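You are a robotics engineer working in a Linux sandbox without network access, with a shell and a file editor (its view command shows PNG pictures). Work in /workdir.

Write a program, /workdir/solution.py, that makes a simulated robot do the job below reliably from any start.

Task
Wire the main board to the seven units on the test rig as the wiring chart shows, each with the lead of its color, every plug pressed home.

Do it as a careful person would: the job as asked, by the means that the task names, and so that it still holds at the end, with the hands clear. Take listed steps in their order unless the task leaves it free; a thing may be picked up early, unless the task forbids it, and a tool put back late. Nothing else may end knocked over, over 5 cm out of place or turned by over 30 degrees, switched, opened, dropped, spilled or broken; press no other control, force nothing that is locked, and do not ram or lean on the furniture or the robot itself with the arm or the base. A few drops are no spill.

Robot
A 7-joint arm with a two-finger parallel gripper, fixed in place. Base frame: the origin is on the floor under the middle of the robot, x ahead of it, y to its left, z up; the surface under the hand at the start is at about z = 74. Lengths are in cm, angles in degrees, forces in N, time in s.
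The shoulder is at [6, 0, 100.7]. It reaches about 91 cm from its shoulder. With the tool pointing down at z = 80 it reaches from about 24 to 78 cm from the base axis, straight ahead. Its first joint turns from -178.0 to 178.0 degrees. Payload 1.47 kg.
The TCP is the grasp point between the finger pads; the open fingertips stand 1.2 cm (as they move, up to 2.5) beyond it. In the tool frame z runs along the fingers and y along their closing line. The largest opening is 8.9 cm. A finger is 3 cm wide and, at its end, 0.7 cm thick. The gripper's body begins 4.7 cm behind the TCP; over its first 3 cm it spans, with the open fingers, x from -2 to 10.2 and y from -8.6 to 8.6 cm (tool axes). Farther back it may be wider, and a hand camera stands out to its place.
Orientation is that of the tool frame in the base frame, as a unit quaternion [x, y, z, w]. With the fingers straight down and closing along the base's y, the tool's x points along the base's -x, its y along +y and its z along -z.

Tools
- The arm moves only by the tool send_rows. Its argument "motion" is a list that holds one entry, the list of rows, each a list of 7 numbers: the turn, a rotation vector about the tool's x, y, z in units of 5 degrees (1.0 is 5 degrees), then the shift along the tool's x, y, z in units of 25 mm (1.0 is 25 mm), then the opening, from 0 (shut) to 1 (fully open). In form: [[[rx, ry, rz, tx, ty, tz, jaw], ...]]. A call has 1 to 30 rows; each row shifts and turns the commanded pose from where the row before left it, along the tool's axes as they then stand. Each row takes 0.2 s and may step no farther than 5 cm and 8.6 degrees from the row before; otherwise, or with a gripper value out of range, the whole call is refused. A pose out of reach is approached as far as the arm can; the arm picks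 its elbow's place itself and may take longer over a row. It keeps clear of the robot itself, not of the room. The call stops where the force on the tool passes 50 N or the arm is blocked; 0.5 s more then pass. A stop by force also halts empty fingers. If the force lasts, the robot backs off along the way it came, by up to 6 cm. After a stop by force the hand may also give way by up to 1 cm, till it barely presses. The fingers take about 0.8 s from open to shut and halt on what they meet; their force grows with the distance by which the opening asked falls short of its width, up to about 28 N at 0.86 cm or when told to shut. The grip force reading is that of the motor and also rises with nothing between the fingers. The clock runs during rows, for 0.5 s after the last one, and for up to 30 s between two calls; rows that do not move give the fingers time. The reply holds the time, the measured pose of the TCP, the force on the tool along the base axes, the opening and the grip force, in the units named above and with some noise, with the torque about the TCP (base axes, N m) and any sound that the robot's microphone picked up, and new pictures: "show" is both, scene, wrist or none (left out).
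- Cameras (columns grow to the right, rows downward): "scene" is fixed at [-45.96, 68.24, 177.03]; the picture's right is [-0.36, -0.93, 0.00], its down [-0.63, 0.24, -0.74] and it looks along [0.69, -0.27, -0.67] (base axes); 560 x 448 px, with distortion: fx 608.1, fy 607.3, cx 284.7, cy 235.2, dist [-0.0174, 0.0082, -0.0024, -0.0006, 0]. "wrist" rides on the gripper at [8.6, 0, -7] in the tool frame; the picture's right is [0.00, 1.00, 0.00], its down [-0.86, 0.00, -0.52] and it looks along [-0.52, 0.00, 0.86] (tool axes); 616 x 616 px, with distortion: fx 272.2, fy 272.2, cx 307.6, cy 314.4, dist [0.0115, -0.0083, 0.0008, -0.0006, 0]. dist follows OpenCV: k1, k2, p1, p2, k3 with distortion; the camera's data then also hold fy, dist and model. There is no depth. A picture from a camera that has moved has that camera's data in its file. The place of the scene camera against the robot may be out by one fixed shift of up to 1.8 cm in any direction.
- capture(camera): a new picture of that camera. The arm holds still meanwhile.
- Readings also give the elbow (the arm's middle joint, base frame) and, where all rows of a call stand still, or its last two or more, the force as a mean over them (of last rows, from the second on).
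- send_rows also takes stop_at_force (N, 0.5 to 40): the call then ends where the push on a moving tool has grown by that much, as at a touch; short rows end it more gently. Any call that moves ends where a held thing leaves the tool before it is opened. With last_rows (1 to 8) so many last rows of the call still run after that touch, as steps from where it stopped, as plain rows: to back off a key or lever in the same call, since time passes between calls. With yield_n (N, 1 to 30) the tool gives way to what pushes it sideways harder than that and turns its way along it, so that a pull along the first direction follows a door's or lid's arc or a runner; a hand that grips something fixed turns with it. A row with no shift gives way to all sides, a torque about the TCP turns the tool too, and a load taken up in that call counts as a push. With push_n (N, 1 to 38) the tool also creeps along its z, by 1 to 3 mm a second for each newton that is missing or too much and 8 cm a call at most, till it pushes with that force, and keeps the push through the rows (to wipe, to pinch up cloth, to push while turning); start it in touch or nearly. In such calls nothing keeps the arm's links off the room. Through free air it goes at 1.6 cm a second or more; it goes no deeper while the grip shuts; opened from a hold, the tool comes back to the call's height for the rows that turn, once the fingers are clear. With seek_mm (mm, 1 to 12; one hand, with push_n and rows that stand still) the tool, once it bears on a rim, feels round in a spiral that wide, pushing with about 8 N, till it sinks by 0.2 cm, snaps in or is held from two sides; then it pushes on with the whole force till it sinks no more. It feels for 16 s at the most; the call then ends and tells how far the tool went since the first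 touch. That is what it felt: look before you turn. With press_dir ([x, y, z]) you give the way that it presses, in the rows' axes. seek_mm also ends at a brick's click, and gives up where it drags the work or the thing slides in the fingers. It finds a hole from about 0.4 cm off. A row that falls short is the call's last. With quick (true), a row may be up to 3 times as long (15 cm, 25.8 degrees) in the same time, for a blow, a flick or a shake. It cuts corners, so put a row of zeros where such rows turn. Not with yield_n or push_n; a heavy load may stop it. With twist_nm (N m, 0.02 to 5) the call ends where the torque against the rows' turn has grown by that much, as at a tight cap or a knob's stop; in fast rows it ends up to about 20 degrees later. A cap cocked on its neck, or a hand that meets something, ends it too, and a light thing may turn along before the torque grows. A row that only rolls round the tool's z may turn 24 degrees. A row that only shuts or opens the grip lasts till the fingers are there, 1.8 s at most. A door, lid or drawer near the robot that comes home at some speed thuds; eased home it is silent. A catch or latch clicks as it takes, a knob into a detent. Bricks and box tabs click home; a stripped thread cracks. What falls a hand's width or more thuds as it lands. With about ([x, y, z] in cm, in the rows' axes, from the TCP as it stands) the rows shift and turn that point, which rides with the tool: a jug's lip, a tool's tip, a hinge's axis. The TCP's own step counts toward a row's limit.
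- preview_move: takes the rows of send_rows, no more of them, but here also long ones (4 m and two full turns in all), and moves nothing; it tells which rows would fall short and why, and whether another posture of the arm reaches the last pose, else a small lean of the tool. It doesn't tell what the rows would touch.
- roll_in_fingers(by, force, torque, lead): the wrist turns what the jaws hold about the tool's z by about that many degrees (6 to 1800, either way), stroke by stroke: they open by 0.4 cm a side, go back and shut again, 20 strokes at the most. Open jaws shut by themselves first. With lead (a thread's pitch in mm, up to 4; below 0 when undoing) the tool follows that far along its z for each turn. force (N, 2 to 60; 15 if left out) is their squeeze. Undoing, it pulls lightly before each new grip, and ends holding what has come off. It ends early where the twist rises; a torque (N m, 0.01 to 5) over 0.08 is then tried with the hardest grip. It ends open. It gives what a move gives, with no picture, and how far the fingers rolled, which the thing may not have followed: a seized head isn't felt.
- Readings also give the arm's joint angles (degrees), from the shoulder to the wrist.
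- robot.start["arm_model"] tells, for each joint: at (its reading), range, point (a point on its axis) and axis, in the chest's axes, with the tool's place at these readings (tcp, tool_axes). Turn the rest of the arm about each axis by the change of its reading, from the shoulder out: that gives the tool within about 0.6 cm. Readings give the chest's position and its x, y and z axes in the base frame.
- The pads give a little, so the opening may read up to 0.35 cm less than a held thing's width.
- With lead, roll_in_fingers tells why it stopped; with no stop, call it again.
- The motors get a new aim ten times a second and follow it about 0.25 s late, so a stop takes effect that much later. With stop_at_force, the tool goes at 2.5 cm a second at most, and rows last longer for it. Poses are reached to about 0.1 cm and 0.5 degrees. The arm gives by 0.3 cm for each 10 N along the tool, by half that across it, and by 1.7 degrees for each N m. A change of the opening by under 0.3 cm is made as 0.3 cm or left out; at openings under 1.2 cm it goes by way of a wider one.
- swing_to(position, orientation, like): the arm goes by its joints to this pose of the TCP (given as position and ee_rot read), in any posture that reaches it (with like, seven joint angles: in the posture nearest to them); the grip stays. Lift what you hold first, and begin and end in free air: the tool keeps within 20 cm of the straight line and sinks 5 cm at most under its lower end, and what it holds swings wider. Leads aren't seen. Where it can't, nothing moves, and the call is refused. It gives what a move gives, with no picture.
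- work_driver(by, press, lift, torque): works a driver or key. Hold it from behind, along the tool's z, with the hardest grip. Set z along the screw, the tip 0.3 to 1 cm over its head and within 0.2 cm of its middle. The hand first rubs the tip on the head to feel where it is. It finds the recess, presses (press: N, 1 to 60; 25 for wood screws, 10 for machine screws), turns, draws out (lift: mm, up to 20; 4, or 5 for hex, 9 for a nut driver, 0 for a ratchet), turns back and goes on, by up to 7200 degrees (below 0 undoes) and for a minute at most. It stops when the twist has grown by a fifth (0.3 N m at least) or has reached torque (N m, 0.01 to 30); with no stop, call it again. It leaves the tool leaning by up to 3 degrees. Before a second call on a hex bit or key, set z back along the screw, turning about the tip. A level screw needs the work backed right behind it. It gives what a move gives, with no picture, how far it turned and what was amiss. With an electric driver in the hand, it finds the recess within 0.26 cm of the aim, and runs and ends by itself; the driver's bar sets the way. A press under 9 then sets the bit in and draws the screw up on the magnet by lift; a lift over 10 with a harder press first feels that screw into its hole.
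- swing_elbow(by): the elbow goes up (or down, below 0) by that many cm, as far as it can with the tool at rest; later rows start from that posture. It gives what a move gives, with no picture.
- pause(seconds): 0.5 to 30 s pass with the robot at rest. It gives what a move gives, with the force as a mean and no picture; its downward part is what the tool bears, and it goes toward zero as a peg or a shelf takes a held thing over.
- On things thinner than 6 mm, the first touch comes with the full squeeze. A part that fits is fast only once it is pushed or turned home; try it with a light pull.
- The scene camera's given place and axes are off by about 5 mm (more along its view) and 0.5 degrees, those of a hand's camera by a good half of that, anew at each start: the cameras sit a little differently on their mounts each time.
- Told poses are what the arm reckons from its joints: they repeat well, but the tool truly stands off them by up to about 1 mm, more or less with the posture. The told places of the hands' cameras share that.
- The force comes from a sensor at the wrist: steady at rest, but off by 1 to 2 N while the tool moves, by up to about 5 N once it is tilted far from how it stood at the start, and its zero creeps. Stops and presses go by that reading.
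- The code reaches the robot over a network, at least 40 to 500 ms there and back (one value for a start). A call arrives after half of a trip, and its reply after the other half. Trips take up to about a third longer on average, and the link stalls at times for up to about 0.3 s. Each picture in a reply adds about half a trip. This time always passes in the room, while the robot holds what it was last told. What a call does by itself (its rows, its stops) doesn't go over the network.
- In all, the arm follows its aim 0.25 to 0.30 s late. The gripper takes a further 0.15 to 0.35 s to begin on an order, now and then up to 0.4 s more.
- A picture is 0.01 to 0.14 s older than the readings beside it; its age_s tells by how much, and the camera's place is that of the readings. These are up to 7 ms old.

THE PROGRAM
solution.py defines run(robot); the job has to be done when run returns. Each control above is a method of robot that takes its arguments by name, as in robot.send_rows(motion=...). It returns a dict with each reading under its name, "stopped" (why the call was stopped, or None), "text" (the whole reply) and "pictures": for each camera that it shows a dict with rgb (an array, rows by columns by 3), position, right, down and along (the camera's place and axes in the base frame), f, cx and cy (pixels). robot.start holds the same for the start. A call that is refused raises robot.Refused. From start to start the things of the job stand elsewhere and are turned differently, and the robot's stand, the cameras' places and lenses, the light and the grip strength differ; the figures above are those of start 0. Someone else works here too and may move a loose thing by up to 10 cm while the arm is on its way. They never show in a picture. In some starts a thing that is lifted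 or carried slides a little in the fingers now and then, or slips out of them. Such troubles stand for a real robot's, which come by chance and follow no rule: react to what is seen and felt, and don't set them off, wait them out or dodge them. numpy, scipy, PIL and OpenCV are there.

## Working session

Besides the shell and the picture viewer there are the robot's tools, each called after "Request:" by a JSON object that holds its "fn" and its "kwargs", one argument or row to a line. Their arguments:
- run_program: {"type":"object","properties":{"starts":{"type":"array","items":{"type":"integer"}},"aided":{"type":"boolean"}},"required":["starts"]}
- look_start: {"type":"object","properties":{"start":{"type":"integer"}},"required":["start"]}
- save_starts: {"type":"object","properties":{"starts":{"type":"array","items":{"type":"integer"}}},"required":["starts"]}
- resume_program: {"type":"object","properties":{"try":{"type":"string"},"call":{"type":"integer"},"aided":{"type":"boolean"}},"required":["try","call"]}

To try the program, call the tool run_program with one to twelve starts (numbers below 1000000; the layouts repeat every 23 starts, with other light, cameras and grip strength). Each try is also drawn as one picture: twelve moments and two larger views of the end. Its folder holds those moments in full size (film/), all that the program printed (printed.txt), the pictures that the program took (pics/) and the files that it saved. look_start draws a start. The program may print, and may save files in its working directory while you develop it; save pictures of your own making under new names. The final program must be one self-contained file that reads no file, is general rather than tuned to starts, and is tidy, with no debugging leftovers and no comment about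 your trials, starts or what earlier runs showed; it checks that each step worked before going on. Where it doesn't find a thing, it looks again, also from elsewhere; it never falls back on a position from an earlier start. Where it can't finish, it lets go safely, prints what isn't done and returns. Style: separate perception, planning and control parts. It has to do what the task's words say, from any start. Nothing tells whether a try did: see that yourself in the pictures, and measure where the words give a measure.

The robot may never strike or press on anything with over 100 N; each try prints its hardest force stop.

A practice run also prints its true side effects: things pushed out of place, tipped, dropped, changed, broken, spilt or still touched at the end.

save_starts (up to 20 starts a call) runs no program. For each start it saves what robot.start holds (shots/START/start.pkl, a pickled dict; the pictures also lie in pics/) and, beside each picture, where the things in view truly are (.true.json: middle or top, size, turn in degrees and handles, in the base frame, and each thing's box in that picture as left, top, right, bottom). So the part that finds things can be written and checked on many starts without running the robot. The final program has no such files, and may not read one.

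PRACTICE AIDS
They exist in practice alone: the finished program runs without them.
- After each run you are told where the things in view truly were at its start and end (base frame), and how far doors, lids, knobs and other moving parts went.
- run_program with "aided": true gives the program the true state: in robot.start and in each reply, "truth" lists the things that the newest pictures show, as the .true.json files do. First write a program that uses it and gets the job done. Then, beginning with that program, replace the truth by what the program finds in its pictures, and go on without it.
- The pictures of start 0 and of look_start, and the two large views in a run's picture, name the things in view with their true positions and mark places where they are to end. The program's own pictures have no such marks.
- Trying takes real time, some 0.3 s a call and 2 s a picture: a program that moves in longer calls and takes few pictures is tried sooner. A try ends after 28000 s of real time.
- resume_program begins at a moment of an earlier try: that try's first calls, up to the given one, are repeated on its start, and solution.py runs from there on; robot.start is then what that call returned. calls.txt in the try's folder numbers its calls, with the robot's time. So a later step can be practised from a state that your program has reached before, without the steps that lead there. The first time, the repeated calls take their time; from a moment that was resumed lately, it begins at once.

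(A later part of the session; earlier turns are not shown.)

```bash
cd /workdir; cat tmp/t133.py tmp/t135.py tmp/exp2.py tmp/sub.py; cat tmp/t10.py; cat tmp/fake.py
```

```text
exec(open('/workdir/tmp/t120.py').read().split("if __name__")[0])
from scipy.ndimage import map_coordinates, distance_transform_edt as edt
D=pickle.load(open('/workdir/tmp/cal.pkl','rb'))
V=views_of(D[0]['run'])[0][0]
NOM=Pose(np.array([8.626,0,-6.964]),axes([-np.sin(np.radians(31.145)),0,np.cos(np.radians(31.145))],[0,1,0]))
def sdf(img):
    img=img[:HAND_ROW]; lo,hi=np.percentile(img[340:460,100:516],(3,60))
    big=cv2.resize(img,None,fx=4,fy=4,interpolation=cv2.INTER_CUBIC)
    dark=cv2.morphologyEx(np.uint8(big<lo+0.42*(hi-lo)),cv2.MORPH_OPEN,disc(8))
    return (cv2.distanceTransform(1-dark,cv2.DIST_L2,cv2.DIST_MASK_PRECISE)-cv2.distanceTransform(dark,cv2.DIST_L2,cv2.DIST_MASK_PRECISE))/4
def samp(S,px): return map_coordinates(S,(px[:,::-1]*4+1.5).T,order=1,mode='nearest')
def pts(g):
    xa,ya,za,zb,y0,xb=g
    P=np.vstack([np.linspace([xa,ya,-0.4],[xa,ya,0.8],5),np.linspace([xa,y0+0.3,za],[xa,ya-0.15,za],4),np.linspace([-1.0,y0,zb],[1.0,y0,zb],6),np.linspace([-xb,y0,-1.2],[-xb,y0,0.7],6)])
    return np.vstack([P,P*[1,-1,1]])
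for d in D: d['S']=sdf(d['img3'])
def pose6(x): return Pose(x[:3],from_rotvec(np.radians(x[3:6])))
def fit(d,g,w=0.3,ret=False,usef=True):
    f0=Pose(*d['f']); told=[Pose(*t) for t in d['told']]; P=pts(g); K=np.array([s[0] for s in d['spots']]); I=np.array([s[1] for s in d['spots']]); PX=np.array([s[2] for s in d['spots']])
    spreads=np.r_[0.25,0.25,0.5,0.25,0.25,0.25,np.tile([0.08]*3+[0.15]*3,3)]
    def parts(x):
        f=f0@Pose(x[:3],turn(UP,x[3])); m=pose6(x[4:10])
        a=np.vstack([V.project(f.out(SOCKETS[I[K==k]]),told[k]@m@pose6(x[10+6*k:16+6*k]))-PX[K==k] for k in range(3)])
        return f,m,a,samp(d['S'],V.project(P,NOM@m))-x[28]
    def res(x):
        f,m,a,e=parts(x); return np.r_[a.ravel()/0.2,x[4:28]/spreads,(f.p[2]-74)/0.04,e/w*usef,x[28]/0.3]
    m=Pose(*d['m']); x=np.zeros(29); x[4:7]=m.p; x[7:10]=np.degrees(rotvec(m.R))
    x=least_squares(res,x,loss='soft_l1',f_scale=2.5,diff_step=None,x_scale=0.1).x
    return (*parts(x),x)
if __name__=='__main__':
    g=np.array([1.5,5.14,1.1,1.0,4.44,1.4])
    M=[Pose(*d['m']) for d in D]
    for it in range(3):
        r=least_squares(lambda g_:np.r_[np.concatenate([samp(d['S'],V.project(pts(g_),NOM@m)) for d,m in zip(D,M)]),(g_[0]-1.5)*30,(g_[4]-4.44)*30],g,loss='soft_l1'); g=r.x
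        print('g',g.round(3).tolist(),'rms',np.sqrt(np.mean(r.fun**2)).round(2))
        F=[fit(d,g) for d in D]; M=[f[1] for f in F]
        dm=np.array([np.r_[f[1].p-d['m'][0],np.degrees(rotvec(f[1].R)-rotvec(d['m'][1]))] for f,d in zip(F,D)]); print(' dm',dm.mean(0).round(3).tolist(),dm.std(0).round(3).tolist())
    print('per point',np.mean([f[3] for f in F],axis=0))
    for d,f in zip(D,F): print(d['run'],'m',f[4][4:10],'dm',f[1].p-d['m'][0],'df',f[0].p-d['f'][0],'edge %.2f er %.2f'%(np.sqrt(np.mean(f[3]**2)),f[4][28]),'view err',np.linalg.norm(f[4][10:28].reshape(3,6)[:,:3],axis=1))
    print('mount sd',np.std([f[4][4:10] for f in F],axis=0),np.mean([f[4][4:10] for f in F],axis=0))
exec(open('/workdir/tmp/t133.py').read().split("for d in D: d['S']")[0])
def pose6(x): return Pose(x[:3],from_rotvec(np.radians(x[3:6])))
G=np.array([1.528, 5.173, 1.063, 1.054, 4.422, 1.372]); P=pts(G)
for run in sys.argv[1:]:
    out,rig,mount,start=pickle.load(open(f'/workdir/runs/{run}/sets.pkl','rb')); rig=Pose(*rig); mount=Pose(*mount); kin=Kinematics(start)
    views=[View(o['pic'],mount) for o in out]; S=sdf(np.max([grey(v) for v in views[:4]],axis=0))
    for v,o in zip(views,out):
        v.sp=spot_mouths(v,rig,0.7); v.q=o['q']; v.tool=Pose(*o['tool']); v.I=[s[0] for s in v.sp]; v.PX=np.array([s[1] for s in v.sp])
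    def err(q,x): p,R=kin.forward(np.array([q,q+x]))[:2]; return Pose(p[1],R[1])@Pose(p[0],R[0]).inverse()
    def solve(idx,sq=0.15,e=(0.025,0.04)):
        keep=[views[i] for i in idx if len(views[i].I)>=5]; n=len(keep)
        spreads=np.r_[.25,.25,.5,.25,.25,.25,0.3,[sq]*7,np.tile([e[0]]*3+[e[1]]*3,n)]
        def res(x):
            f=rig@Pose(x[:3],turn(UP,x[3])); m=NOM@pose6(x[4:10])
            a=np.concatenate([(v.project(f.out(SOCKETS[v.I]),err(v.q,x[11:18])@v.tool@pose6(x[18+6*k:])@m)-v.PX).ravel() for k,v in enumerate(keep)])
            return np.r_[a/0.2,(samp(S,V.project(P,m))-x[10])/0.3,x[4:]/spreads,(f.p[2]-74)/0.05]
        x=np.zeros(18+6*n); x[4:7]=mount.p; x=least_squares(res,x,loss='soft_l1',f_scale=2.5,x_scale=0.1).x
        return rig@Pose(x[:3],turn(UP,x[3])),x
    room=Room(); furnish(room,rig); pl=Planner(kin,room); rng=np.random.default_rng(0); Q1=[];Q2=[]
    for Q,gen in ((Q1,lambda:Pose(rig.out([rng.uniform(-15,15),rng.uniform(0,7),7]),plug_axes(rng.uniform(0,360),68))),(Q2,lambda:Pose(rig.out([rng.choice([-1,1])*rng.uniform(25,48),rng.uniform(-12,22),3]),plug_axes(rng.uniform(-90,90),28)))):
        while len(Q)<40:
            T=gen(); Q+=list(pl.starts(views[0].q,[T],1.0)[:4])
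    f0,x0=solve(range(len(views))); print(run,'all',x0[11:18],x0[4:10],f0.p)
    def tips(f,x,Q): return np.array([f.into(err(q,x[11:18]).out(kin.forward(q[None])[0][0])) for q in Q])
    print([(i,len(v.I),v.q[:3].round().tolist()) for i,v in enumerate(views)])
    for name,idx in (('std',[0,2,3]),('+2',[0,2,3,6,10]),('six',[4,6,8,10,13,15]),('eight',[4,6,8,10,13,15,21,23]),('std+4',[0,2,3,6,10,15,23])):
        f,x=solve(idx); a=tips(f,x,Q1)-tips(f0,x0,Q1); b=tips(f,x,Q2)[:,2]-tips(f0,x0,Q2)[:,2]
        print(name,x[11:18],'rig err rms',np.sqrt((a**2).mean(0)),'max',abs(a).max(0),'bench z rms %.2f max %.2f'%(np.sqrt((b**2).mean()),abs(b).max()))
    a=tips(f0,x0*0,Q1)-tips(f0,x0,Q1); b=tips(f0,x0*0,Q2)[:,2]-tips(f0,x0,Q2)[:,2]; print('none',np.sqrt((a**2).mean(0)),abs(a).max(0),np.sqrt((b**2).mean()),abs(b).max())


import pickle as _pk
def run(robot):
    job=Job(robot); b=job.bench; arm=job.arm; out=[]
    old=b.look
    def look():
        arm.wait(0.5); p=robot.capture(camera='wrist')['pictures']['wrist']; out.append(dict(pic=p,q=arm.q,tool=tuple(arm.pose))); return View(p,b.mount,b.rig)
    b.look=look
    b.survey(job.start_views,0)
    for side,u,tilt in ((90,0,-12),(45,5,10),(0,0,25),(0,-8,40),(-45,5,15),(-90,0,25),(-90,10,40),(-90,-10,0),(-135,0,15),(180,0,25),(180,8,40),(135,-5,10),(90,12,10),(90,-12,-30)):
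        try:
            b.view([u,3,3.7],21,side,tilt)
            if u==0:
                arm.move([arm.pose.moved([0.7,0,0])]); look()
                ps=arm.planner.starts(arm.q,[raised(arm.pose),arm.pose],1.0); far=[p for p in ps if np.abs(p-arm.q).max()>70]
                if far:
                    P=arm.pose; arm.rise()
                    for s in arm.planner.swings(arm.q,far[0]): arm.swing(s)
                    arm.move([P]); look()
        except (Setback,robot.Refused) as e: print(side,e)
    _pk.dump((out,tuple(b.rig),tuple(b.mount),{k:v for k,v in robot.start.items() if k!='pictures'}),open('sets.pkl','wb')); print(len(out))
def sub(path, old, new, count=1):
    s=open(path).read(); assert s.count(old)==count, (path, old, s.count(old))
    open(path,'w').write(s.replace(old,new))
def cut(path, first, upto, new=''):
    s=open(path).read(); a=s.index(first); b=s.index(upto,a); open(path,'w').write(s[:a]+new+s[b:])
E='/workdir/src/e_job.py'; D='/workdir/src/d_arm.py'; C='/workdir/src/c_plan.py'; K='/workdir/src/c_kin.py'; B4='/workdir/src/b4_plug.py'
exec(open('/workdir/tmp/ld.py').read())
W=[('blue',0,0,1),('red',0,1,0),('purple',1,2,4),('yellow',0,3,3),('white',1,4,2),('green',1,5,6),('orange',0,6,5)]
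LEADS={c:Lead(c,FLAT_BODY if f else ROUND_BODY,j,7+u) for c,f,j,u in W}
def overlay(view,lead,pose,h=2.9,size=240):
    c=view.project(pose.p); s=view.scale(pose.p)*h; k=size/(2*s)
    M=np.array([[k,0,size/2-k*c[0]],[0,k,size/2-k*c[1]]]); im=cv2.warpAffine(view.rgb,M,(size,size),flags=cv2.INTER_CUBIC)
    C=np.array(list(itertools.product((-1,1),repeat=3))); P=view.project(pose.out(C*lead.body))@M[:,:2].T+M[:,2]
    for i,j in itertools.combinations(range(8),2):
        if abs(C[i]-C[j]).sum()==2: cv2.line(im,tuple(P[i].round().astype(int).tolist()),tuple(P[j].round().astype(int).tolist()),(0,255,255),1)
    P=view.project(pose.out([[0,0,1.2],[0,0,2.2]]))@M[:,:2].T+M[:,2]; cv2.line(im,*[tuple(p.round().astype(int).tolist()) for p in P],(255,0,255),1)
    return im
def ypr(R):
    z=R[:,2]; y=heading(z); p=-np.degrees(np.arcsin(z[2])); r=heading((plug_axes(y,p).T@R)[:,0]); return np.array([y,p,r]).round(1)
_G={}
def gains_of(run):
    if run not in _G:
        _G[run]=1.0; V=vs(run); w=loadv(run,V[4]); views=[loadv(run,V[i]) for i in (0,2,3)]
        for v in views: v.camera=v.told@(w.told.inverse()@w.camera)
        _G[run]=colour_gains(views,w.rig)
    return _G[run]
def loadv(run,n):
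    d=pickle.load(open(f'/workdir/runs/{run}/v{n:03d}.pkl','rb')); p=d['pic']; p['rgb']=cv2.imdecode(p['rgb'],1)
    v=View(p,d['mount'] and Pose(*d['mount']),d['rig'] and Pose(*d['rig']),gains_of(run)); v.truth=d['truth'] or []; v.rig=d['rig'] and Pose(*d['rig']); v.tool=Pose(*d['tool']); return v
def vs(run): return sorted(int(f.split('/v')[-1][:-4]) for f in glob.glob(f'/workdir/runs/{run}/v*.pkl'))
def layer_ov(view,lead,pose,size=240):
    import copy; v=copy.copy(view); L=view.layers(lead.colour); v.rgb=(np.dstack([L[...,0],L[...,0],np.maximum(L[...,0],L[...,1])])*255).astype(np.uint8); return overlay(v,lead,pose,size=size)
import sys,glob,pickle,json,time
for _f in sorted(glob.glob('/workdir/src/[a-e]*.py')): exec(open(_f).read())
np.set_printoptions(precision=1,suppress=True,linewidth=220)
W=[('blue',0,0,1),('red',0,1,0),('purple',1,2,4),('yellow',0,3,3),('white',1,4,2),('green',1,5,6),('orange',0,6,5)]
LEADS=[Lead(c,FLAT_BODY if f else ROUND_BODY,j,7+u) for c,f,j,u in W]
class Fake:
    class Refused(Exception): pass
    def __init__(s,st): s.start=st; s.k=Kinematics(st); s.q=np.array(st['joint angles']); s.t=0; s.w=8.9; s.nsw=0; s.maxq4=0
    def pose(s): p,R=s.k.forward(s.q[None])[:2]; return Pose(p[0],R[0])
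    def rep(s):
        P=s.pose(); return {'position':P.p,'ee_rot':Rotation.from_matrix(P.R).as_quat(),'joint angles':s.q,'ft_force':np.zeros(3),'width':s.w,'stopped':None,'heard':'snap','text':''}
    def pause(s,seconds): s.t+=seconds; return s.rep()
    def preview_move(s,motion): return {'text':''}
    def send_rows(s,motion,**k):
        P=s.pose()
        for r in motion[0]:
            P=P@Pose(np.array(r[3:6])*2.5,from_rotvec(np.radians(np.array(r[:3])*5))); s.q=s.k.inverse(P,s.q[None],4)[0][0]; s.t+=.2
        s.t+=.8; s.w=max(r[6]*8.9,s.grip); return s.rep()
    def swing_to(s,position,orientation,like):
        s.t+=1.3+np.abs(s.q-like).max()/55; s.q=np.array(like); s.nsw+=1; s.maxq4=max(s.maxq4,like[3]); return s.rep()
def layout(k,rng):
    st=pickle.load(open(f'/workdir/shots/{k}/start.pkl','rb')); v=View(st['pictures']['scene']); rig,_=locate_board(v); ch,sc=locate_chart(v,rig)
    t=json.load(open(glob.glob(f'/workdir/shots/{k}/pics/*scene*.true.json')[0])); t=t if isinstance(t,list) else t.get('things',t)
    loose={}
    for l in LEADS:
        P=[np.array(x['centre']) for x in t if x['name']==l.colour+' plug']
        if len(P)<2:
            u=-rng.uniform(28,48); v0=rng.uniform(-17,2); P=[rig.out([u,v0,.7]),rig.out([u+rng.normal(0,3),v0+28.4,.7])]
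        loose[l.colour]=[Pose(a,plug_axes(heading(a-b)+rng.normal(0,6))) for a,b in (P,P[::-1])]
    return st,rig,ch,loose
def survey(s,*a):
    s.rig=T[1]; furnish(s.room,s.rig); put_chart(s.room,T[2],3.0)
    s.view([0, 3, 3.7], 24, tilt=-12); s.view([0, 22, 13], 36, tilt=-35); [s.view([0, 3, 3.7], 22, side, 25) for side in (0, -90)]
    put_chart(s.room,T[2],.3); s.leads=LEADS
    for c,P in T[3].items(): s.records[c].plugs=[Sighting(p,False) for p in P]
def scan(s,spot):
    s.view([*spot,0],39,tilt=-18)
    for c,P in T[3].items(): s.records[c].plugs=[Sighting(p,False) for p in P]
def inspect(s,lead,place,side,reach):
    way=s.arm.reach_any(stereo_ways(place,side)); s.arm.move(way[1:])
    if lead.board in s.seated:
        place=s.rig.out(np.r_[s.rig.into(place)[:2],1])
        r=rng; pitch=r.uniform(0,30); P=Pose(place+[r.normal(0,1.5),r.normal(0,1.5),0],plug_axes(heading(place-s.seated[lead.board].p)+r.normal(0,20),pitch,r.uniform(0,180) if pitch>12 else 90*r.integers(2)))
        return P.moved(-UP*hover(lead,P))
    P=min(T[3][lead.colour],key=lambda p:np.linalg.norm(p.p-place)); return P.moved(-UP*hover(lead,P))
Bench.survey,Bench.scan,Bench.inspect=survey,scan,inspect
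_shut,_carry=Hand.confirm,Hand.carry
def shut(s,lead,grip,t): f.grip=s.arm.width=grip.width; s.lead=lead; _shut(s,lead,grip,t)
def carry(s,ways):
    e=_carry(s,ways); l=s.lead; grip=s.grip
    if e.p[2]<77: T[3][l.colour]=[e.moved([0,0,-.15]),e.at([0,0,-28]).turned([1,0,0],180).moved([0,0,-.15])]
    out.append(f"{l.colour[:3]}{'B' if l.board in s.bench.seated else 'A' if e.p[2]>77 else 'R'}:{np.degrees(np.arctan2(grip.hold.R[2,2],-grip.hold.R[0,2])):.0f}/{wrap(attitude(s.bench.rig.inverse()@e)[0]):.0f}"); return e
Hand.confirm,Hand.carry=shut,carry
follow_plug=lambda v,l,p,w:p
Bench.look=lambda s:None
spot_mouths=lambda *a:[]
presence=lambda *a:1
_ts=Hand.take_seated
def ts(s,lead,k,w): _ts(s,lead,k,w); g=s.grip; out.append(f"P{k}:{np.degrees(np.arctan2(g.hold.R[2,2],-g.hold.R[0,2])):.0f}/{wrap(attitude(s.bench.rig.inverse()@g.plug)[0]):.0f}")
Hand.take_seated=ts
_lg=Bench.view
def lg(s,t,d,*a,**k):
    _lg(s,t,d,*a,**k)
    if 'rolls' in k : c=s.rig.inverse()@s.arm.pose; out.append(f"{c.out(CAMERA).round().astype(int)}")
Bench.view=lg
if __name__=='__main__':
  for k in map(int,sys.argv[1:]):
    rng=np.random.default_rng(k); T=layout(k%23,rng); f=Fake(T[0]); f.grip=0; j=Job(f); t=time.time(); out=[]
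    try: j.work()
    except Setback as e: print('!!',e)
    print(k,'seated',len(j.bench.seated),f'sim {f.t:.0f} real {time.time()-t:.0f} swings {f.nsw} q4 {f.maxq4:.0f}',' '.join(out),flush=True)
```

```bash
cd /workdir; cp -r src src_032; grep -n "def peck" -A22 src_026/e_job.py; grep -n "def press" -A30 src_026/d_arm.py; cat tmp/ld.py; cat tmp/t120.py | head -30; cat tmp/ev.py; python tmp/t135.py 032_start71 032_start76 2>&1 | cut -c1-400
```

```text
337:    def peck(self, seat, tool):
338-        """Tries the held plug's pin on the socket till it sinks in; tells whether it snapped home."""
339-        tip, clear = self.grip.hold.into(PIN_TIP), UP * (self.arm.pose.p[2] - tool.p[2])
340-        rocks = rocking(seat, self.grip, self.bench.room)
341-        for offset in pecks():
342-            aim = tool.moved(seat.R[:, :2] @ offset)
343-            self.arm.move([self.arm.pose.moved(UP * (aim.p + clear - self.arm.pose.p)), aim.moved(clear)])
344-            heard = len(self.arm.sounds)
345-            sunk = self.arm.press(tip, aim.out(tip), seat.R[:, 0], rocks)
346-            if "snap" in self.arm.sounds[heard:] or (sunk > 0.3 and self.holding()):
347-                return "snap" in self.arm.sounds[heard:]
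348-            if not self.holding():
349-                break
350-        raise Setback("the plug did not go into its socket")
351-
352-    def insert(self, seat):
353-        """Puts the held plug into its socket, till it is heard to snap home.
354-
355-        One that is in but not home is drawn out again, and its pin sweeps away any cord that lies under it."""
356-        arm, tool, room = self.arm, pressing_pose(seat, self.grip), in_detail(self.bench.room, self.bench.rig)
357-        over = tool.moved(UP * (PIN_LENGTH + 1.0))
358-        for again in (False, True, True):
359-            if again:
93:    def press(self, tip, aim, toward, rocks):
94-        """Pushes a held plug's pin (`tip`, in the tool frame) down toward `aim`, step by step, and eases off again.
95-
96-        Sideways forces are given way to, except along `toward` until the pin is in, since the plug could buckle in
97-        the fingers that way. A plug that sticks is turned by the `rocks`, and a pin that misses its socket is not
98-        pushed hard. Returns how far it sank after the first touch."""
99-        start, commanded, force = self.pose.p, np.zeros(3), np.zeros(3)
100-        rest, heard, touch, sunk, rocks = self.nudge(np.zeros(3)), len(self.sounds), None, 0.0, list(rocks)
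101-        while commanded[2] > -4 and self.pose.out(tip)[2] > aim[2] - 0.6:
102-            home = "snap" in self.sounds[heard:]
103-            if force[2] >= (self.HOME_PUSH if home else self.HARDEST_PUSH if sunk > 0.07 else self.TRIAL_PUSH):
104-                break
105-            rock = rocks.pop(0) if rocks and force[2] > self.HOME_PUSH else 0.0
106-            step = 0.02 * force * [1, 1, 0] - (self.pose.R @ (turn([0, 1, 0], rock) @ tip - tip) if rock else 0.25 * UP)
107-            if sunk < 0.3 and not home:
108-                step -= toward * (toward @ (0.02 * force + 0.8 * (self.pose.out(tip) - aim)))
109-            commanded += step
110-            force = self.nudge(step, rock) - rest
111-            if touch is None and force[2] > 2.5:
112-                touch = self.pose.out(tip)[2]
113-            sunk = 0.0 if touch is None else touch - self.pose.out(tip)[2]
114-        beyond = self.pose.out(tip)[2] < aim[2] - 0.22
115-        self.nudge(self.pose.p - start - commanded)
116-        if beyond and "snap" not in self.sounds[heard:]:
117-            raise Setback("the plug has given way in the fingers")
118-        return sunk
119-
120-    def rise(self):
121-        """Goes up to the height for travel; a stretched arm draws in on the way."""
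122-        top, inward = raised(self.pose), -6 * unit(self.pose.p * [1, 1, 0])
123-        if top.p[2] > self.pose.p[2] + 1:
import glob,pickle,json,time
for _f in sorted(glob.glob('/workdir/src/[abc]*.py')): exec(open(_f).read())
np.set_printoptions(precision=2,suppress=True,linewidth=200)
def reps(run,pat='*'): return [pickle.load(open(f,'rb')) for f in sorted(glob.glob(f'/workdir/runs/{run}/rep_{pat}.pkl'))]
def save(n,im): cv2.imwrite(n,np.ascontiguousarray(im[...,::-1]) if im.ndim==3 else im)
def tile(L,cols):
    L=list(L)
    while len(L)%cols: L.append(L[0]*0)
    return np.vstack([np.hstack(L[i:i+cols]) for i in range(0,len(L),cols)])
exec(open('/workdir/tmp/t10.py').read())
import sys,os
def cal(views, rig, zs=None, passes=(0.9,0.5), rs=0.3, ps=0.3):
    def unpack(x):
        return rig @ Pose(x[:3], turn(UP, x[3])), Pose(x[4:7], from_rotvec(np.radians(x[7:10])))
    def misses(x):
        frame, mount = unpack(x)
        return [view.project(frame.out(SOCKETS[index]), view.told @ mount) - pixel for view, index, pixel, _ in spots]
    def residuals(x):
        return np.r_[np.ravel(misses(x)), x[4:7] / ps, x[7:10] / rs, [] if zs is None else (unpack(x)[0].p[2]-74)/zs]
    x = np.zeros(10)
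    for reach in passes:
        frame, mount = unpack(x)
        for view in views: view.camera = view.told @ mount
        spots = [(view, *spot) for view in views for spot in spot_mouths(view, frame, reach)]
        x = least_squares(residuals, x, loss="soft_l1", f_scale=0.7).x
    frame, mount = unpack(x); M=np.array(misses(x))
    return frame,mount,[(sum(s[0] is v for s in spots), round(float(np.sqrt(np.mean(M[[s[0] is v for s in spots]]**2))),2)) for v in views],spots,M
def views_of(run):
    V=vs(run); out=[]
    for n in V[:5]:
        d=pickle.load(open(f'/workdir/runs/{run}/v{n:03d}.pkl','rb')); p=d['pic']; p['rgb']=cv2.imdecode(p['rgb'],1); out.append((View(p),d))
    return [out[i][0] for i in (0,2,3)], Pose(*out[2][1]['rig']), [Pose(*out[i][1]['tool']) for i in (0,2,3)]
if __name__=='__main__':
  for run in sys.argv[1:]:
    views,rig,T=views_of(run); s=run
    for zs in (None,0.02):
        f,m,st,_,_=cal(views,rig,zs); e=f.p-[44.75+5*round((f.p[0]-44.75)/5),-9+5*round((f.p[1]+9)/5),74]
        s+=f' | {e.round(2)} m {m.p.round(2)} {np.degrees(rotvec(m.R)).round(2)} '+' '.join(f'{a}:{b}' for a,b in st)
    print(s)
import re,sys,glob
for run in sys.argv[1:]:
    out=[];cur='';np_=0;last=None;rock=''
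    for l in open(f'/workdir/runs/{run}/log.txt'):
        if not l.startswith('[') or '] ' not in l: continue
        n=l[1:].split()[0]; t=l.split('] ',1)[1].strip(); e=None
        if t.startswith('== '):
            _,k,c=t.split()
            if k.startswith('connect'): cur=c[:2]+('A' if 'board' in k else 'B'); np_=0; side=''; rock=''
            else: e={'lay_down':'lay','start_over':'OVER','press_again':'AGAIN'}[k]
        elif t.startswith('grasped'): lean=t.split()[2]
        elif t.startswith('carried'): side=f'{lean}/{(int(t.split()[2])+180)%360-180}'
        elif t.startswith('press'): np_+=1; rock='r'*t.count('r-4')
        elif t.startswith('HOME'): out.append(f'{cur}:{side}'+(f'x{np_}' if np_>1 else '')+rock)
        elif t.startswith('IN'): e=f'IN({side},x{np_})'
        elif t.startswith('SETBACK'): e='!'+re.sub(r'.*(not found|squarely|in the way|left the tool|not where|no way on|not go|slipped|limit at \d+|short|no grip|no pose|can be taken|cannot be taken).*',r'\1',t).replace(' ','_')[:20]
        elif t.startswith('>') and ('heard pop' in t or 'thud' in t): e=re.search(r'heard ([a-z, ]+) F',t)[1].replace(' ','').upper()
        elif t.startswith('HOOK'): e='HOOK'
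        elif t.startswith('no grip'): e='nogrip'
        elif t.startswith('SHORT'): e='SHORT'
        elif t.startswith('preview'): e='pv'
        elif t.startswith('took'): e='P'+t.split()[3]; cur=''
        elif 'NONE' in t: e='none'
        if e and (cur,e)!=last: out.append(f'{n}.{cur}{e}')
        if e: last=(cur,e)
    print(run[4:],' '.join(out))
032_start71 all [ 0.   -0.41  0.16 -0.04 -0.05  0.13 -0.13] [-0.08  0.32  0.54 -0.06  0.11  0.02] [44.72 -8.88 73.98]
[(0, 12, [-72.0, -23.0, 30.0]), (1, 0, [-64.0, -27.0, 22.0]), (2, 8, [27.0, -4.0, -41.0]), (3, 11, [-55.0, -13.0, 42.0]), (4, 12, [-73.0, -16.0, 34.0]), (5, 12, [-74.0, -14.0, 36.0]), (6, 12, [18.0, -39.0, -50.0]), (7, 10, [27.0, -16.0, -41.0]), (8, 9, [27.0, -4.0, -41.0]), (9, 9, [27.0, -3.0, -41.0]), (10, 9, [78.0, 21.0, -98.0]), (11, 7, [75.0, 12.0, -94.0]), (12, 11, [68.0, 37.0, -93.0]), (13, 
std [ 0.   -0.4   0.11 -0.07 -0.06  0.13 -0.09] rig err rms [0.02 0.02 0.01] max [0.02 0.03 0.03] bench z rms 0.03 max 0.07
+2 [ 0.   -0.41  0.07 -0.08 -0.01  0.1  -0.1 ] rig err rms [0.02 0.03 0.02] max [0.04 0.05 0.05] bench z rms 0.05 max 0.12
six [ 0.   -0.42  0.16 -0.04 -0.02  0.11 -0.12] rig err rms [0.   0.01 0.  ] max [0.01 0.01 0.01] bench z rms 0.01 max 0.02
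eight [-0.   -0.42  0.17 -0.04 -0.03  0.11 -0.14] rig err rms [0.01 0.01 0.01] max [0.01 0.01 0.02] bench z rms 0.01 max 0.02
std+4 [ 0.   -0.41  0.08 -0.1  -0.06  0.13 -0.13] rig err rms [0.02 0.01 0.02] max [0.03 0.03 0.04] bench z rms 0.04 max 0.12
none [0.09 0.15 0.29] [0.24 0.22 0.38] 0.39312949000513747 0.5445824025179036
032_start76 all [ 0.    0.15 -0.06 -0.04 -0.06  0.02  0.07] [-0.    0.12  0.52  0.24 -0.05  0.33] [54.69 -9.07 73.99]
[(0, 11, [-26.0, -19.0, 16.0]), (1, 0, [-13.0, -19.0, 6.0]), (2, 8, [-53.0, 19.0, 44.0]), (3, 9, [-118.0, -43.0, 93.0]), (4, 11, [-120.0, 39.0, 100.0]), (5, 11, [-118.0, 38.0, 98.0]), (6, 11, [-135.0, -18.0, 103.0]), (7, 8, [-84.0, 26.0, 79.0]), (8, 8, [-69.0, 30.0, 66.0]), (9, 8, [-67.0, 31.0, 65.0]), (10, 8, [5.0, 16.0, -19.0]), (11, 5, [0.0, 17.0, -16.0]), (12, 9, [11.0, 21.0, -27.0]), (13, 10,
std [-0.    0.08 -0.13 -0.03 -0.08  0.07  0.13] rig err rms [0.02 0.02 0.04] max [0.04 0.04 0.07] bench z rms 0.06 max 0.11
+2 [ 0.    0.16 -0.06 -0.04 -0.07 -0.01  0.2 ] rig err rms [0.01 0.01 0.01] max [0.01 0.01 0.01] bench z rms 0.02 max 0.02
six [-0.    0.14 -0.05 -0.06 -0.08  0.03  0.1 ] rig err rms [0.02 0.01 0.02] max [0.03 0.03 0.02] bench z rms 0.02 max 0.03
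eight [ 0.    0.14 -0.05 -0.05 -0.09  0.02  0.13] rig err rms [0.01 0.01 0.02] max [0.03 0.03 0.02] bench z rms 0.02 max 0.03
std+4 [-0.    0.15 -0.05 -0.03 -0.05  0.01  0.05] rig err rms [0.   0.01 0.01] max [0.01 0.02 0.01] bench z rms 0.01 max 0.01
none [0.07 0.04 0.1 ] [0.09 0.06 0.17] 0.14183020445273664 0.19262170206206974
```

```bash
cd /workdir; ls runs | tail -40; grep -h "press \|HOME\|IN \|SETBACK" runs/027_start4[6-9]/log.txt | cut -c1-220 | head -90
```

```text
025_start13
025_start14
025_start15
025_start16
025_start17
025_start18
025_start19
025_start20
025_start21
025_start22
025_start75
027_start35
027_start36
027_start37
027_start38
027_start39
027_start40
027_start41
027_start42
027_start43
027_start44
027_start45
027_start69
028_start70
028_start71
028_start72
028_start73
028_start74
028_start76
028_start77
028_start78
028_start79
028_start80
028_start92
028_start98
030_start71
031_start71
031_start76
032_start71
032_start76grep: runs/027_start4[6-9]/log.txt: No such file or directory
```

```bash
cd /workdir; grep -h "press \|HOME\|IN \|SETBACK" runs/027_start3[5-7]/log.txt | cut -c1-220 | head -70; echo; grep -h "press \|HOME\|IN \|SETBACK" runs/031_start76/log.txt | cut -c1-200 | sed -n 1,24p
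```

```text
[49 105s]    press 0.88/0 0.80/4 0.79/9 0.79/13 0.79/17
[63 125s]    press 1.03/-0 0.93/4 0.92/8 0.69/9 0.54/12 0.53/15 0.49/18 0.44/21 -0.09/13snapr-4 -0.09/17 -0.14/21
[63 125s]   HOME off [-0.13  0.09  0.13]
[100 202s]    press 1.02/0 0.85/2 0.76/6 0.72/11 0.57/13 0.49/16 0.07/14snap 0.07/17 0.06/23
[100 202s]   HOME off [ 0.03 -0.   -0.08]
[137 278s]    press 0.87/-0 0.73/2 0.73/8 0.73/11 0.73/16 0.72/19
[152 298s]    press 0.99/-0 0.78/2 0.77/6 0.63/8 0.61/11 0.60/16 0.50/17 0.48/20 -0.12/13snapr-4 -0.12/17 -0.13/20
[152 298s]   HOME off [-0.14  0.04  0.12]
[189 367s]    press 1.26/1 1.14/3 1.06/6 1.02/9 0.97/12 0.83/12 0.76/15 0.72/16 0.29/15snap 0.29/19 0.28/21
[189 367s]   HOME off [-0.05 -0.01 -0.33]
[209 408s] SETBACK connect_board the flat purple plug sits askew in the fingers w 1.89 q [ -61.   83.   26.   41.   69.   30. -125.]
[250 484s]    press 0.95/-0 0.70/2 0.62/5 0.47/9 0.40/13 0.35/17 -0.07/13snap -0.08/19 -0.09/23
[250 484s]   HOME off [0.05 0.04 0.05]
[288 554s]    press 0.93/1 0.79/3 0.72/6 0.62/8 0.58/10 0.49/13 0.45/16 0.22/16 0.18/18 0.08/20snap
[288 554s]   HOME off [-0.04  0.01 -0.12]
[334 644s]    press 1.01/2 0.90/5 0.74/6 0.71/10 0.58/13 0.53/17 0.50/20 -0.05/10snapr-4 -0.06/17 -0.07/21
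[334 644s]   HOME off [-0.07  0.02  0.03]
[372 710s]    press 1.03/0 0.92/3 0.84/6 0.71/9 0.55/11 0.45/13 0.41/14 -0.02/12snap -0.03/14 -0.04/18 -0.05/22
[372 710s]   HOME off [ 0.05  0.05 -0.  ]
[415 794s]    press 0.89/0 0.71/3 0.61/5 0.49/7 0.40/11 0.35/14 -0.07/10snap -0.08/16 -0.10/20 -0.11/23
[415 794s]   HOME off [0.04 0.01 0.07]
[455 870s]    press 1.05/0 0.90/3 0.80/5 0.74/7 0.60/10 0.53/12 0.48/15 0.09/14snap 0.08/17 0.06/21
[455 870s]   HOME off [-0.04  0.02 -0.11]
[499 961s]    press 0.85/0 0.69/3 0.55/5 0.47/9 0.33/10 0.25/14 -0.15/10snap -0.15/14 -0.17/21
[499 961s]   HOME off [-0.01 -0.01  0.14]
[540 1043s]    press 1.21/0 1.04/3 0.91/6 0.76/9 0.70/12 0.65/14 0.61/18 0.53/22 -0.02/12snapr-4 -0.04/18 -0.05/23
[540 1043s]   HOME off [-0.13 -0.05 -0.01]
[564 1091s] SETBACK carry the arm finds no way on with the plug w 1.41 q [ -41.   60.   52.  117. -165.   56.  130.]
[607 1168s]    press 0.93/0 0.78/2 0.65/4 0.57/7 0.46/8 0.37/11 0.29/14 -0.10/12snap -0.11/16 -0.13/19 -0.14/22
[607 1168s]   HOME off [ 0.01 -0.    0.09]
[646 1245s]    press 0.91/1 0.80/4 0.73/5 0.67/8 0.52/10 0.45/13 0.07/12snap 0.03/13 0.02/18 0.01/22
[646 1245s]   HOME off [ 0.01  0.01 -0.03]
[47 86s]    press 0.85/-0 0.71/3 0.70/6 0.68/11 0.66/15 0.65/19
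[60 104s]    press 0.85/-0 0.70/2 0.58/5 0.54/9 0.39/10 0.30/13 0.25/17 -0.13/14snap -0.14/18 -0.16/23
[60 104s]   HOME off [-0.08  0.04  0.13]
[95 169s]    press 1.10/0 0.97/4 0.90/7 0.86/13 0.85/17 0.69/20 0.61/21 0.08/13snapr-4 0.06/18 0.05/22
[95 169s]   HOME off [-0.01 -0.01 -0.08]
[137 247s]    press 0.90/0 0.69/3 0.59/5 0.55/8 0.36/12 0.31/14 -0.10/10snap -0.10/15 -0.12/19 -0.13/22
[137 247s]   HOME off [-0.   0.   0.1]
[172 309s]    press 1.04/1 0.90/4 0.85/6 0.78/10 0.64/11 0.59/13 0.54/16 0.15/14snap 0.15/17 0.14/21
[172 309s]   HOME off [ 0.01  0.02 -0.18]
[211 384s]    press 0.89/0 0.71/2 0.61/5 0.44/10 0.40/13 0.35/18 -0.06/13snap -0.07/20
[211 384s]   HOME off [0.04 0.07 0.06]
[249 450s]    press 0.94/0 0.82/4 0.71/7 0.67/9 0.51/11 0.43/15 -0.01/10snap -0.02/14 -0.03/19 -0.05/22
[249 450s]   HOME off [ 0.03  0.1  -0.  ]
[287 524s]    press 0.98/0 0.81/3 0.80/8 0.80/12 0.78/17
[296 535s]    press 0.89/0 0.85/4 0.84/9 0.81/14 0.80/17
[309 553s]    press 0.97/-0 0.76/2 0.75/7 0.73/12 0.44/10 0.36/13 -0.07/9snap -0.08/14 -0.09/20 -0.10/23
[309 553s]   HOME off [0.04 0.07 0.05]
[345 612s]    press 1.03/1 0.93/3 0.82/5 0.76/6 0.62/8 0.56/11 0.48/14 0.07/12snap 0.07/15 0.06/19 0.05/22
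[345 612s]   HOME off [-0.02 -0.   -0.08]
[387 687s]    press 0.89/0 0.72/4 0.61/6 0.49/8 0.42/11 0.33/15 -0.04/11snap -0.04/15 -0.06/20
[387 687s]   HOME off [ 0.05 -0.03  0.03]
[424 753s]    press 0.97/0 0.80/2 0.68/5 0.58/8 0.52/12 0.41/16 0.36/19 0.00/16snap -0.01/21
[424 753s]   HOME off [-0.05 -0.01 -0.03]
[468 838s]    press 1.06/0 0.86/3 0.75/5 0.56/9 0.51/12 0.43/15 0.01/11snap -0.00/17 -0.02/22
[468 838s]   HOME off [ 0.05 -0.01 -0.02]
[507 909s]    press 0.96/1 0.81/4 0.69/6 0.56/9 0.51/12 0.46/15 0.06/12snap 0.03/16 0.02/20 0.00/25
[507 909s]   HOME off [ 0.01 -0.04 -0.02]
[551 993s]    press 0.93/0 0.82/3 0.63/5 0.61/8 0.44/10 0.39/12 0.32/15 -0.07/12snap -0.08/16 -0.09/20 -0.11/25
[551 993s]   HOME off [-0.02  0.02  0.08]
[587 1063s]    press 0.85/1 0.70/4 0.64/7 0.58/10 0.37/11 0.31/13 0.27/15 -0.13/13snap -0.14/15 -0.14/20
[587 1063s]   HOME off [0.1  0.03 0.11]
[46 99s]    press 0.88/-0 0.73/3 0.71/8 0.70/12 0.67/17
[54 110s]    press 0.85/-0 0.77/3 0.77/8 0.76/12 0.76/17
[62 122s]    press 0.78/1 0.78/5 0.77/11 0.77/14 0.76/19
[71 134s]    press 0.77/0 0.75/4 0.74/10 0.74/14 0.73/19
[84 154s]    press 0.81/0 0.63/3 0.53/6 0.44/8 0.39/11 0.31/15 0.24/18 -0.09/15snap -0.10/19 -0.11/23
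[84 154s]   HOME off [-0.06  0.07  0.09]
[117 226s]    press 1.01/-0 0.90/5 0.89/9 0.87/15 0.49/13 0.47/15 0.07/13snap 0.07/17 0.06/23

[61 108s]    press 1.03/0 0.94/4 0.94/8 0.93/12 0.93/16
[77 130s]    press 1.16/0 1.00/2 0.88/5 0.83/10 0.81/14 0.68/15 0.64/19 0.56/21 0.01/13snapr-4 0.00/18 -0.01/21
[77 130s]   HOME off [-0.13 -0.02 -0.02]
[120 209s]    press 1.21/0 1.01/2 0.89/5 0.85/9 0.84/12 0.71/15 0.65/19 0.60/22 0.08/13snapr-4 0.08/19 0.06/22
[120 209s]   HOME off [ 0.01 -0.01 -0.08]
[165 293s]    press 0.87/0 0.82/4 0.82/8 0.82/13 0.81/16 0.80/21
[180 313s]    press 0.84/0 0.68/3 0.60/5 0.56/10 0.39/11 0.34/14 -0.09/10snap -0.09/14 -0.10/20 -0.11/23
[180 313s]   HOME off [-0.2  -0.04  0.09]
[217 382s]    press 0.88/-0 0.72/1 0.60/4 0.53/8 0.52/12 0.52/15 0.51/18
[243 419s]    press 0.88/0 0.74/3 0.74/8 0.73/10 0.70/14 0.62/15 0.41/16 0.39/18 0.32/21 0.18/20r-4 0.07/20r-4 0.06/24 -0.09/24r-4 -0.35/23r-4 -0.12/21r+8 -0.10/17r+6 -0.14/21 -0.14/19r+5 -0.17/23 -0.
[245 420s]   IN off [-0.61 -0.06  0.08]
[263 451s]    press 0.85/-0 0.55/-0 0.34/-0 0.08/0 0.08/3 0.08/8 0.08/12 0.08/14 0.07/17
[275 468s]    press 0.82/0 0.52/0 0.30/0 0.09/0 0.06/4 0.05/8 0.05/10 0.04/15 0.04/17
[287 485s]    press 0.85/-0 0.57/0 0.33/0 0.06/1 0.08/5 0.08/8 0.08/12 0.07/16 0.07/19
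[299 502s]    press 0.82/0 0.59/0 0.37/0 0.09/1 0.09/4 0.08/8 0.08/12 0.08/15 0.07/18
[311 520s]    press 0.83/-0 0.51/0 0.28/0 0.07/2 0.07/6 0.07/9 0.06/14 0.06/16 0.05/20
[325 538s]    press 0.83/-0 0.51/0 0.31/0 0.08/1 0.08/5 0.07/8 0.07/12 0.07/15 0.06/20
[337 555s]    press 0.77/-0 0.51/0 0.27/-0 0.07/1 0.06/6 0.06/8 0.06/13 0.06/16 0.05/20
[349 572s]    press 0.74/0 0.56/0 0.30/0 0.05/1 0.04/4 0.04/8 0.03/11 0.03/15 0.02/18
[361 590s]    press 0.77/0 0.54/0 0.30/0 0.07/1 0.07/5 0.06/8 0.06/13 0.06/16 0.05/20
[373 607s]    press 0.76/0 0.57/-0 0.32/0 0.07/0 0.06/3 0.06/8 0.06/11 0.05/14 0.05/17
[386 624s]    press 0.75/-0 0.50/-0 0.24/0 0.07/1 0.07/7 0.07/10 0.06/14 0.06/17
[402 648s]    press 0.96/0 0.66/0 0.47/0 0.26/0 0.25/5 0.24/8 0.22/12 0.08/13 0.07/16 0.06/19 0.04/22 -0.01/22r-4 -0.05/22r-4
[413 663s]    press 0.62/0 0.42/0 0.13/0 0.04/3 0.03/7 0.02/10 0.02/14 0.02/16
```

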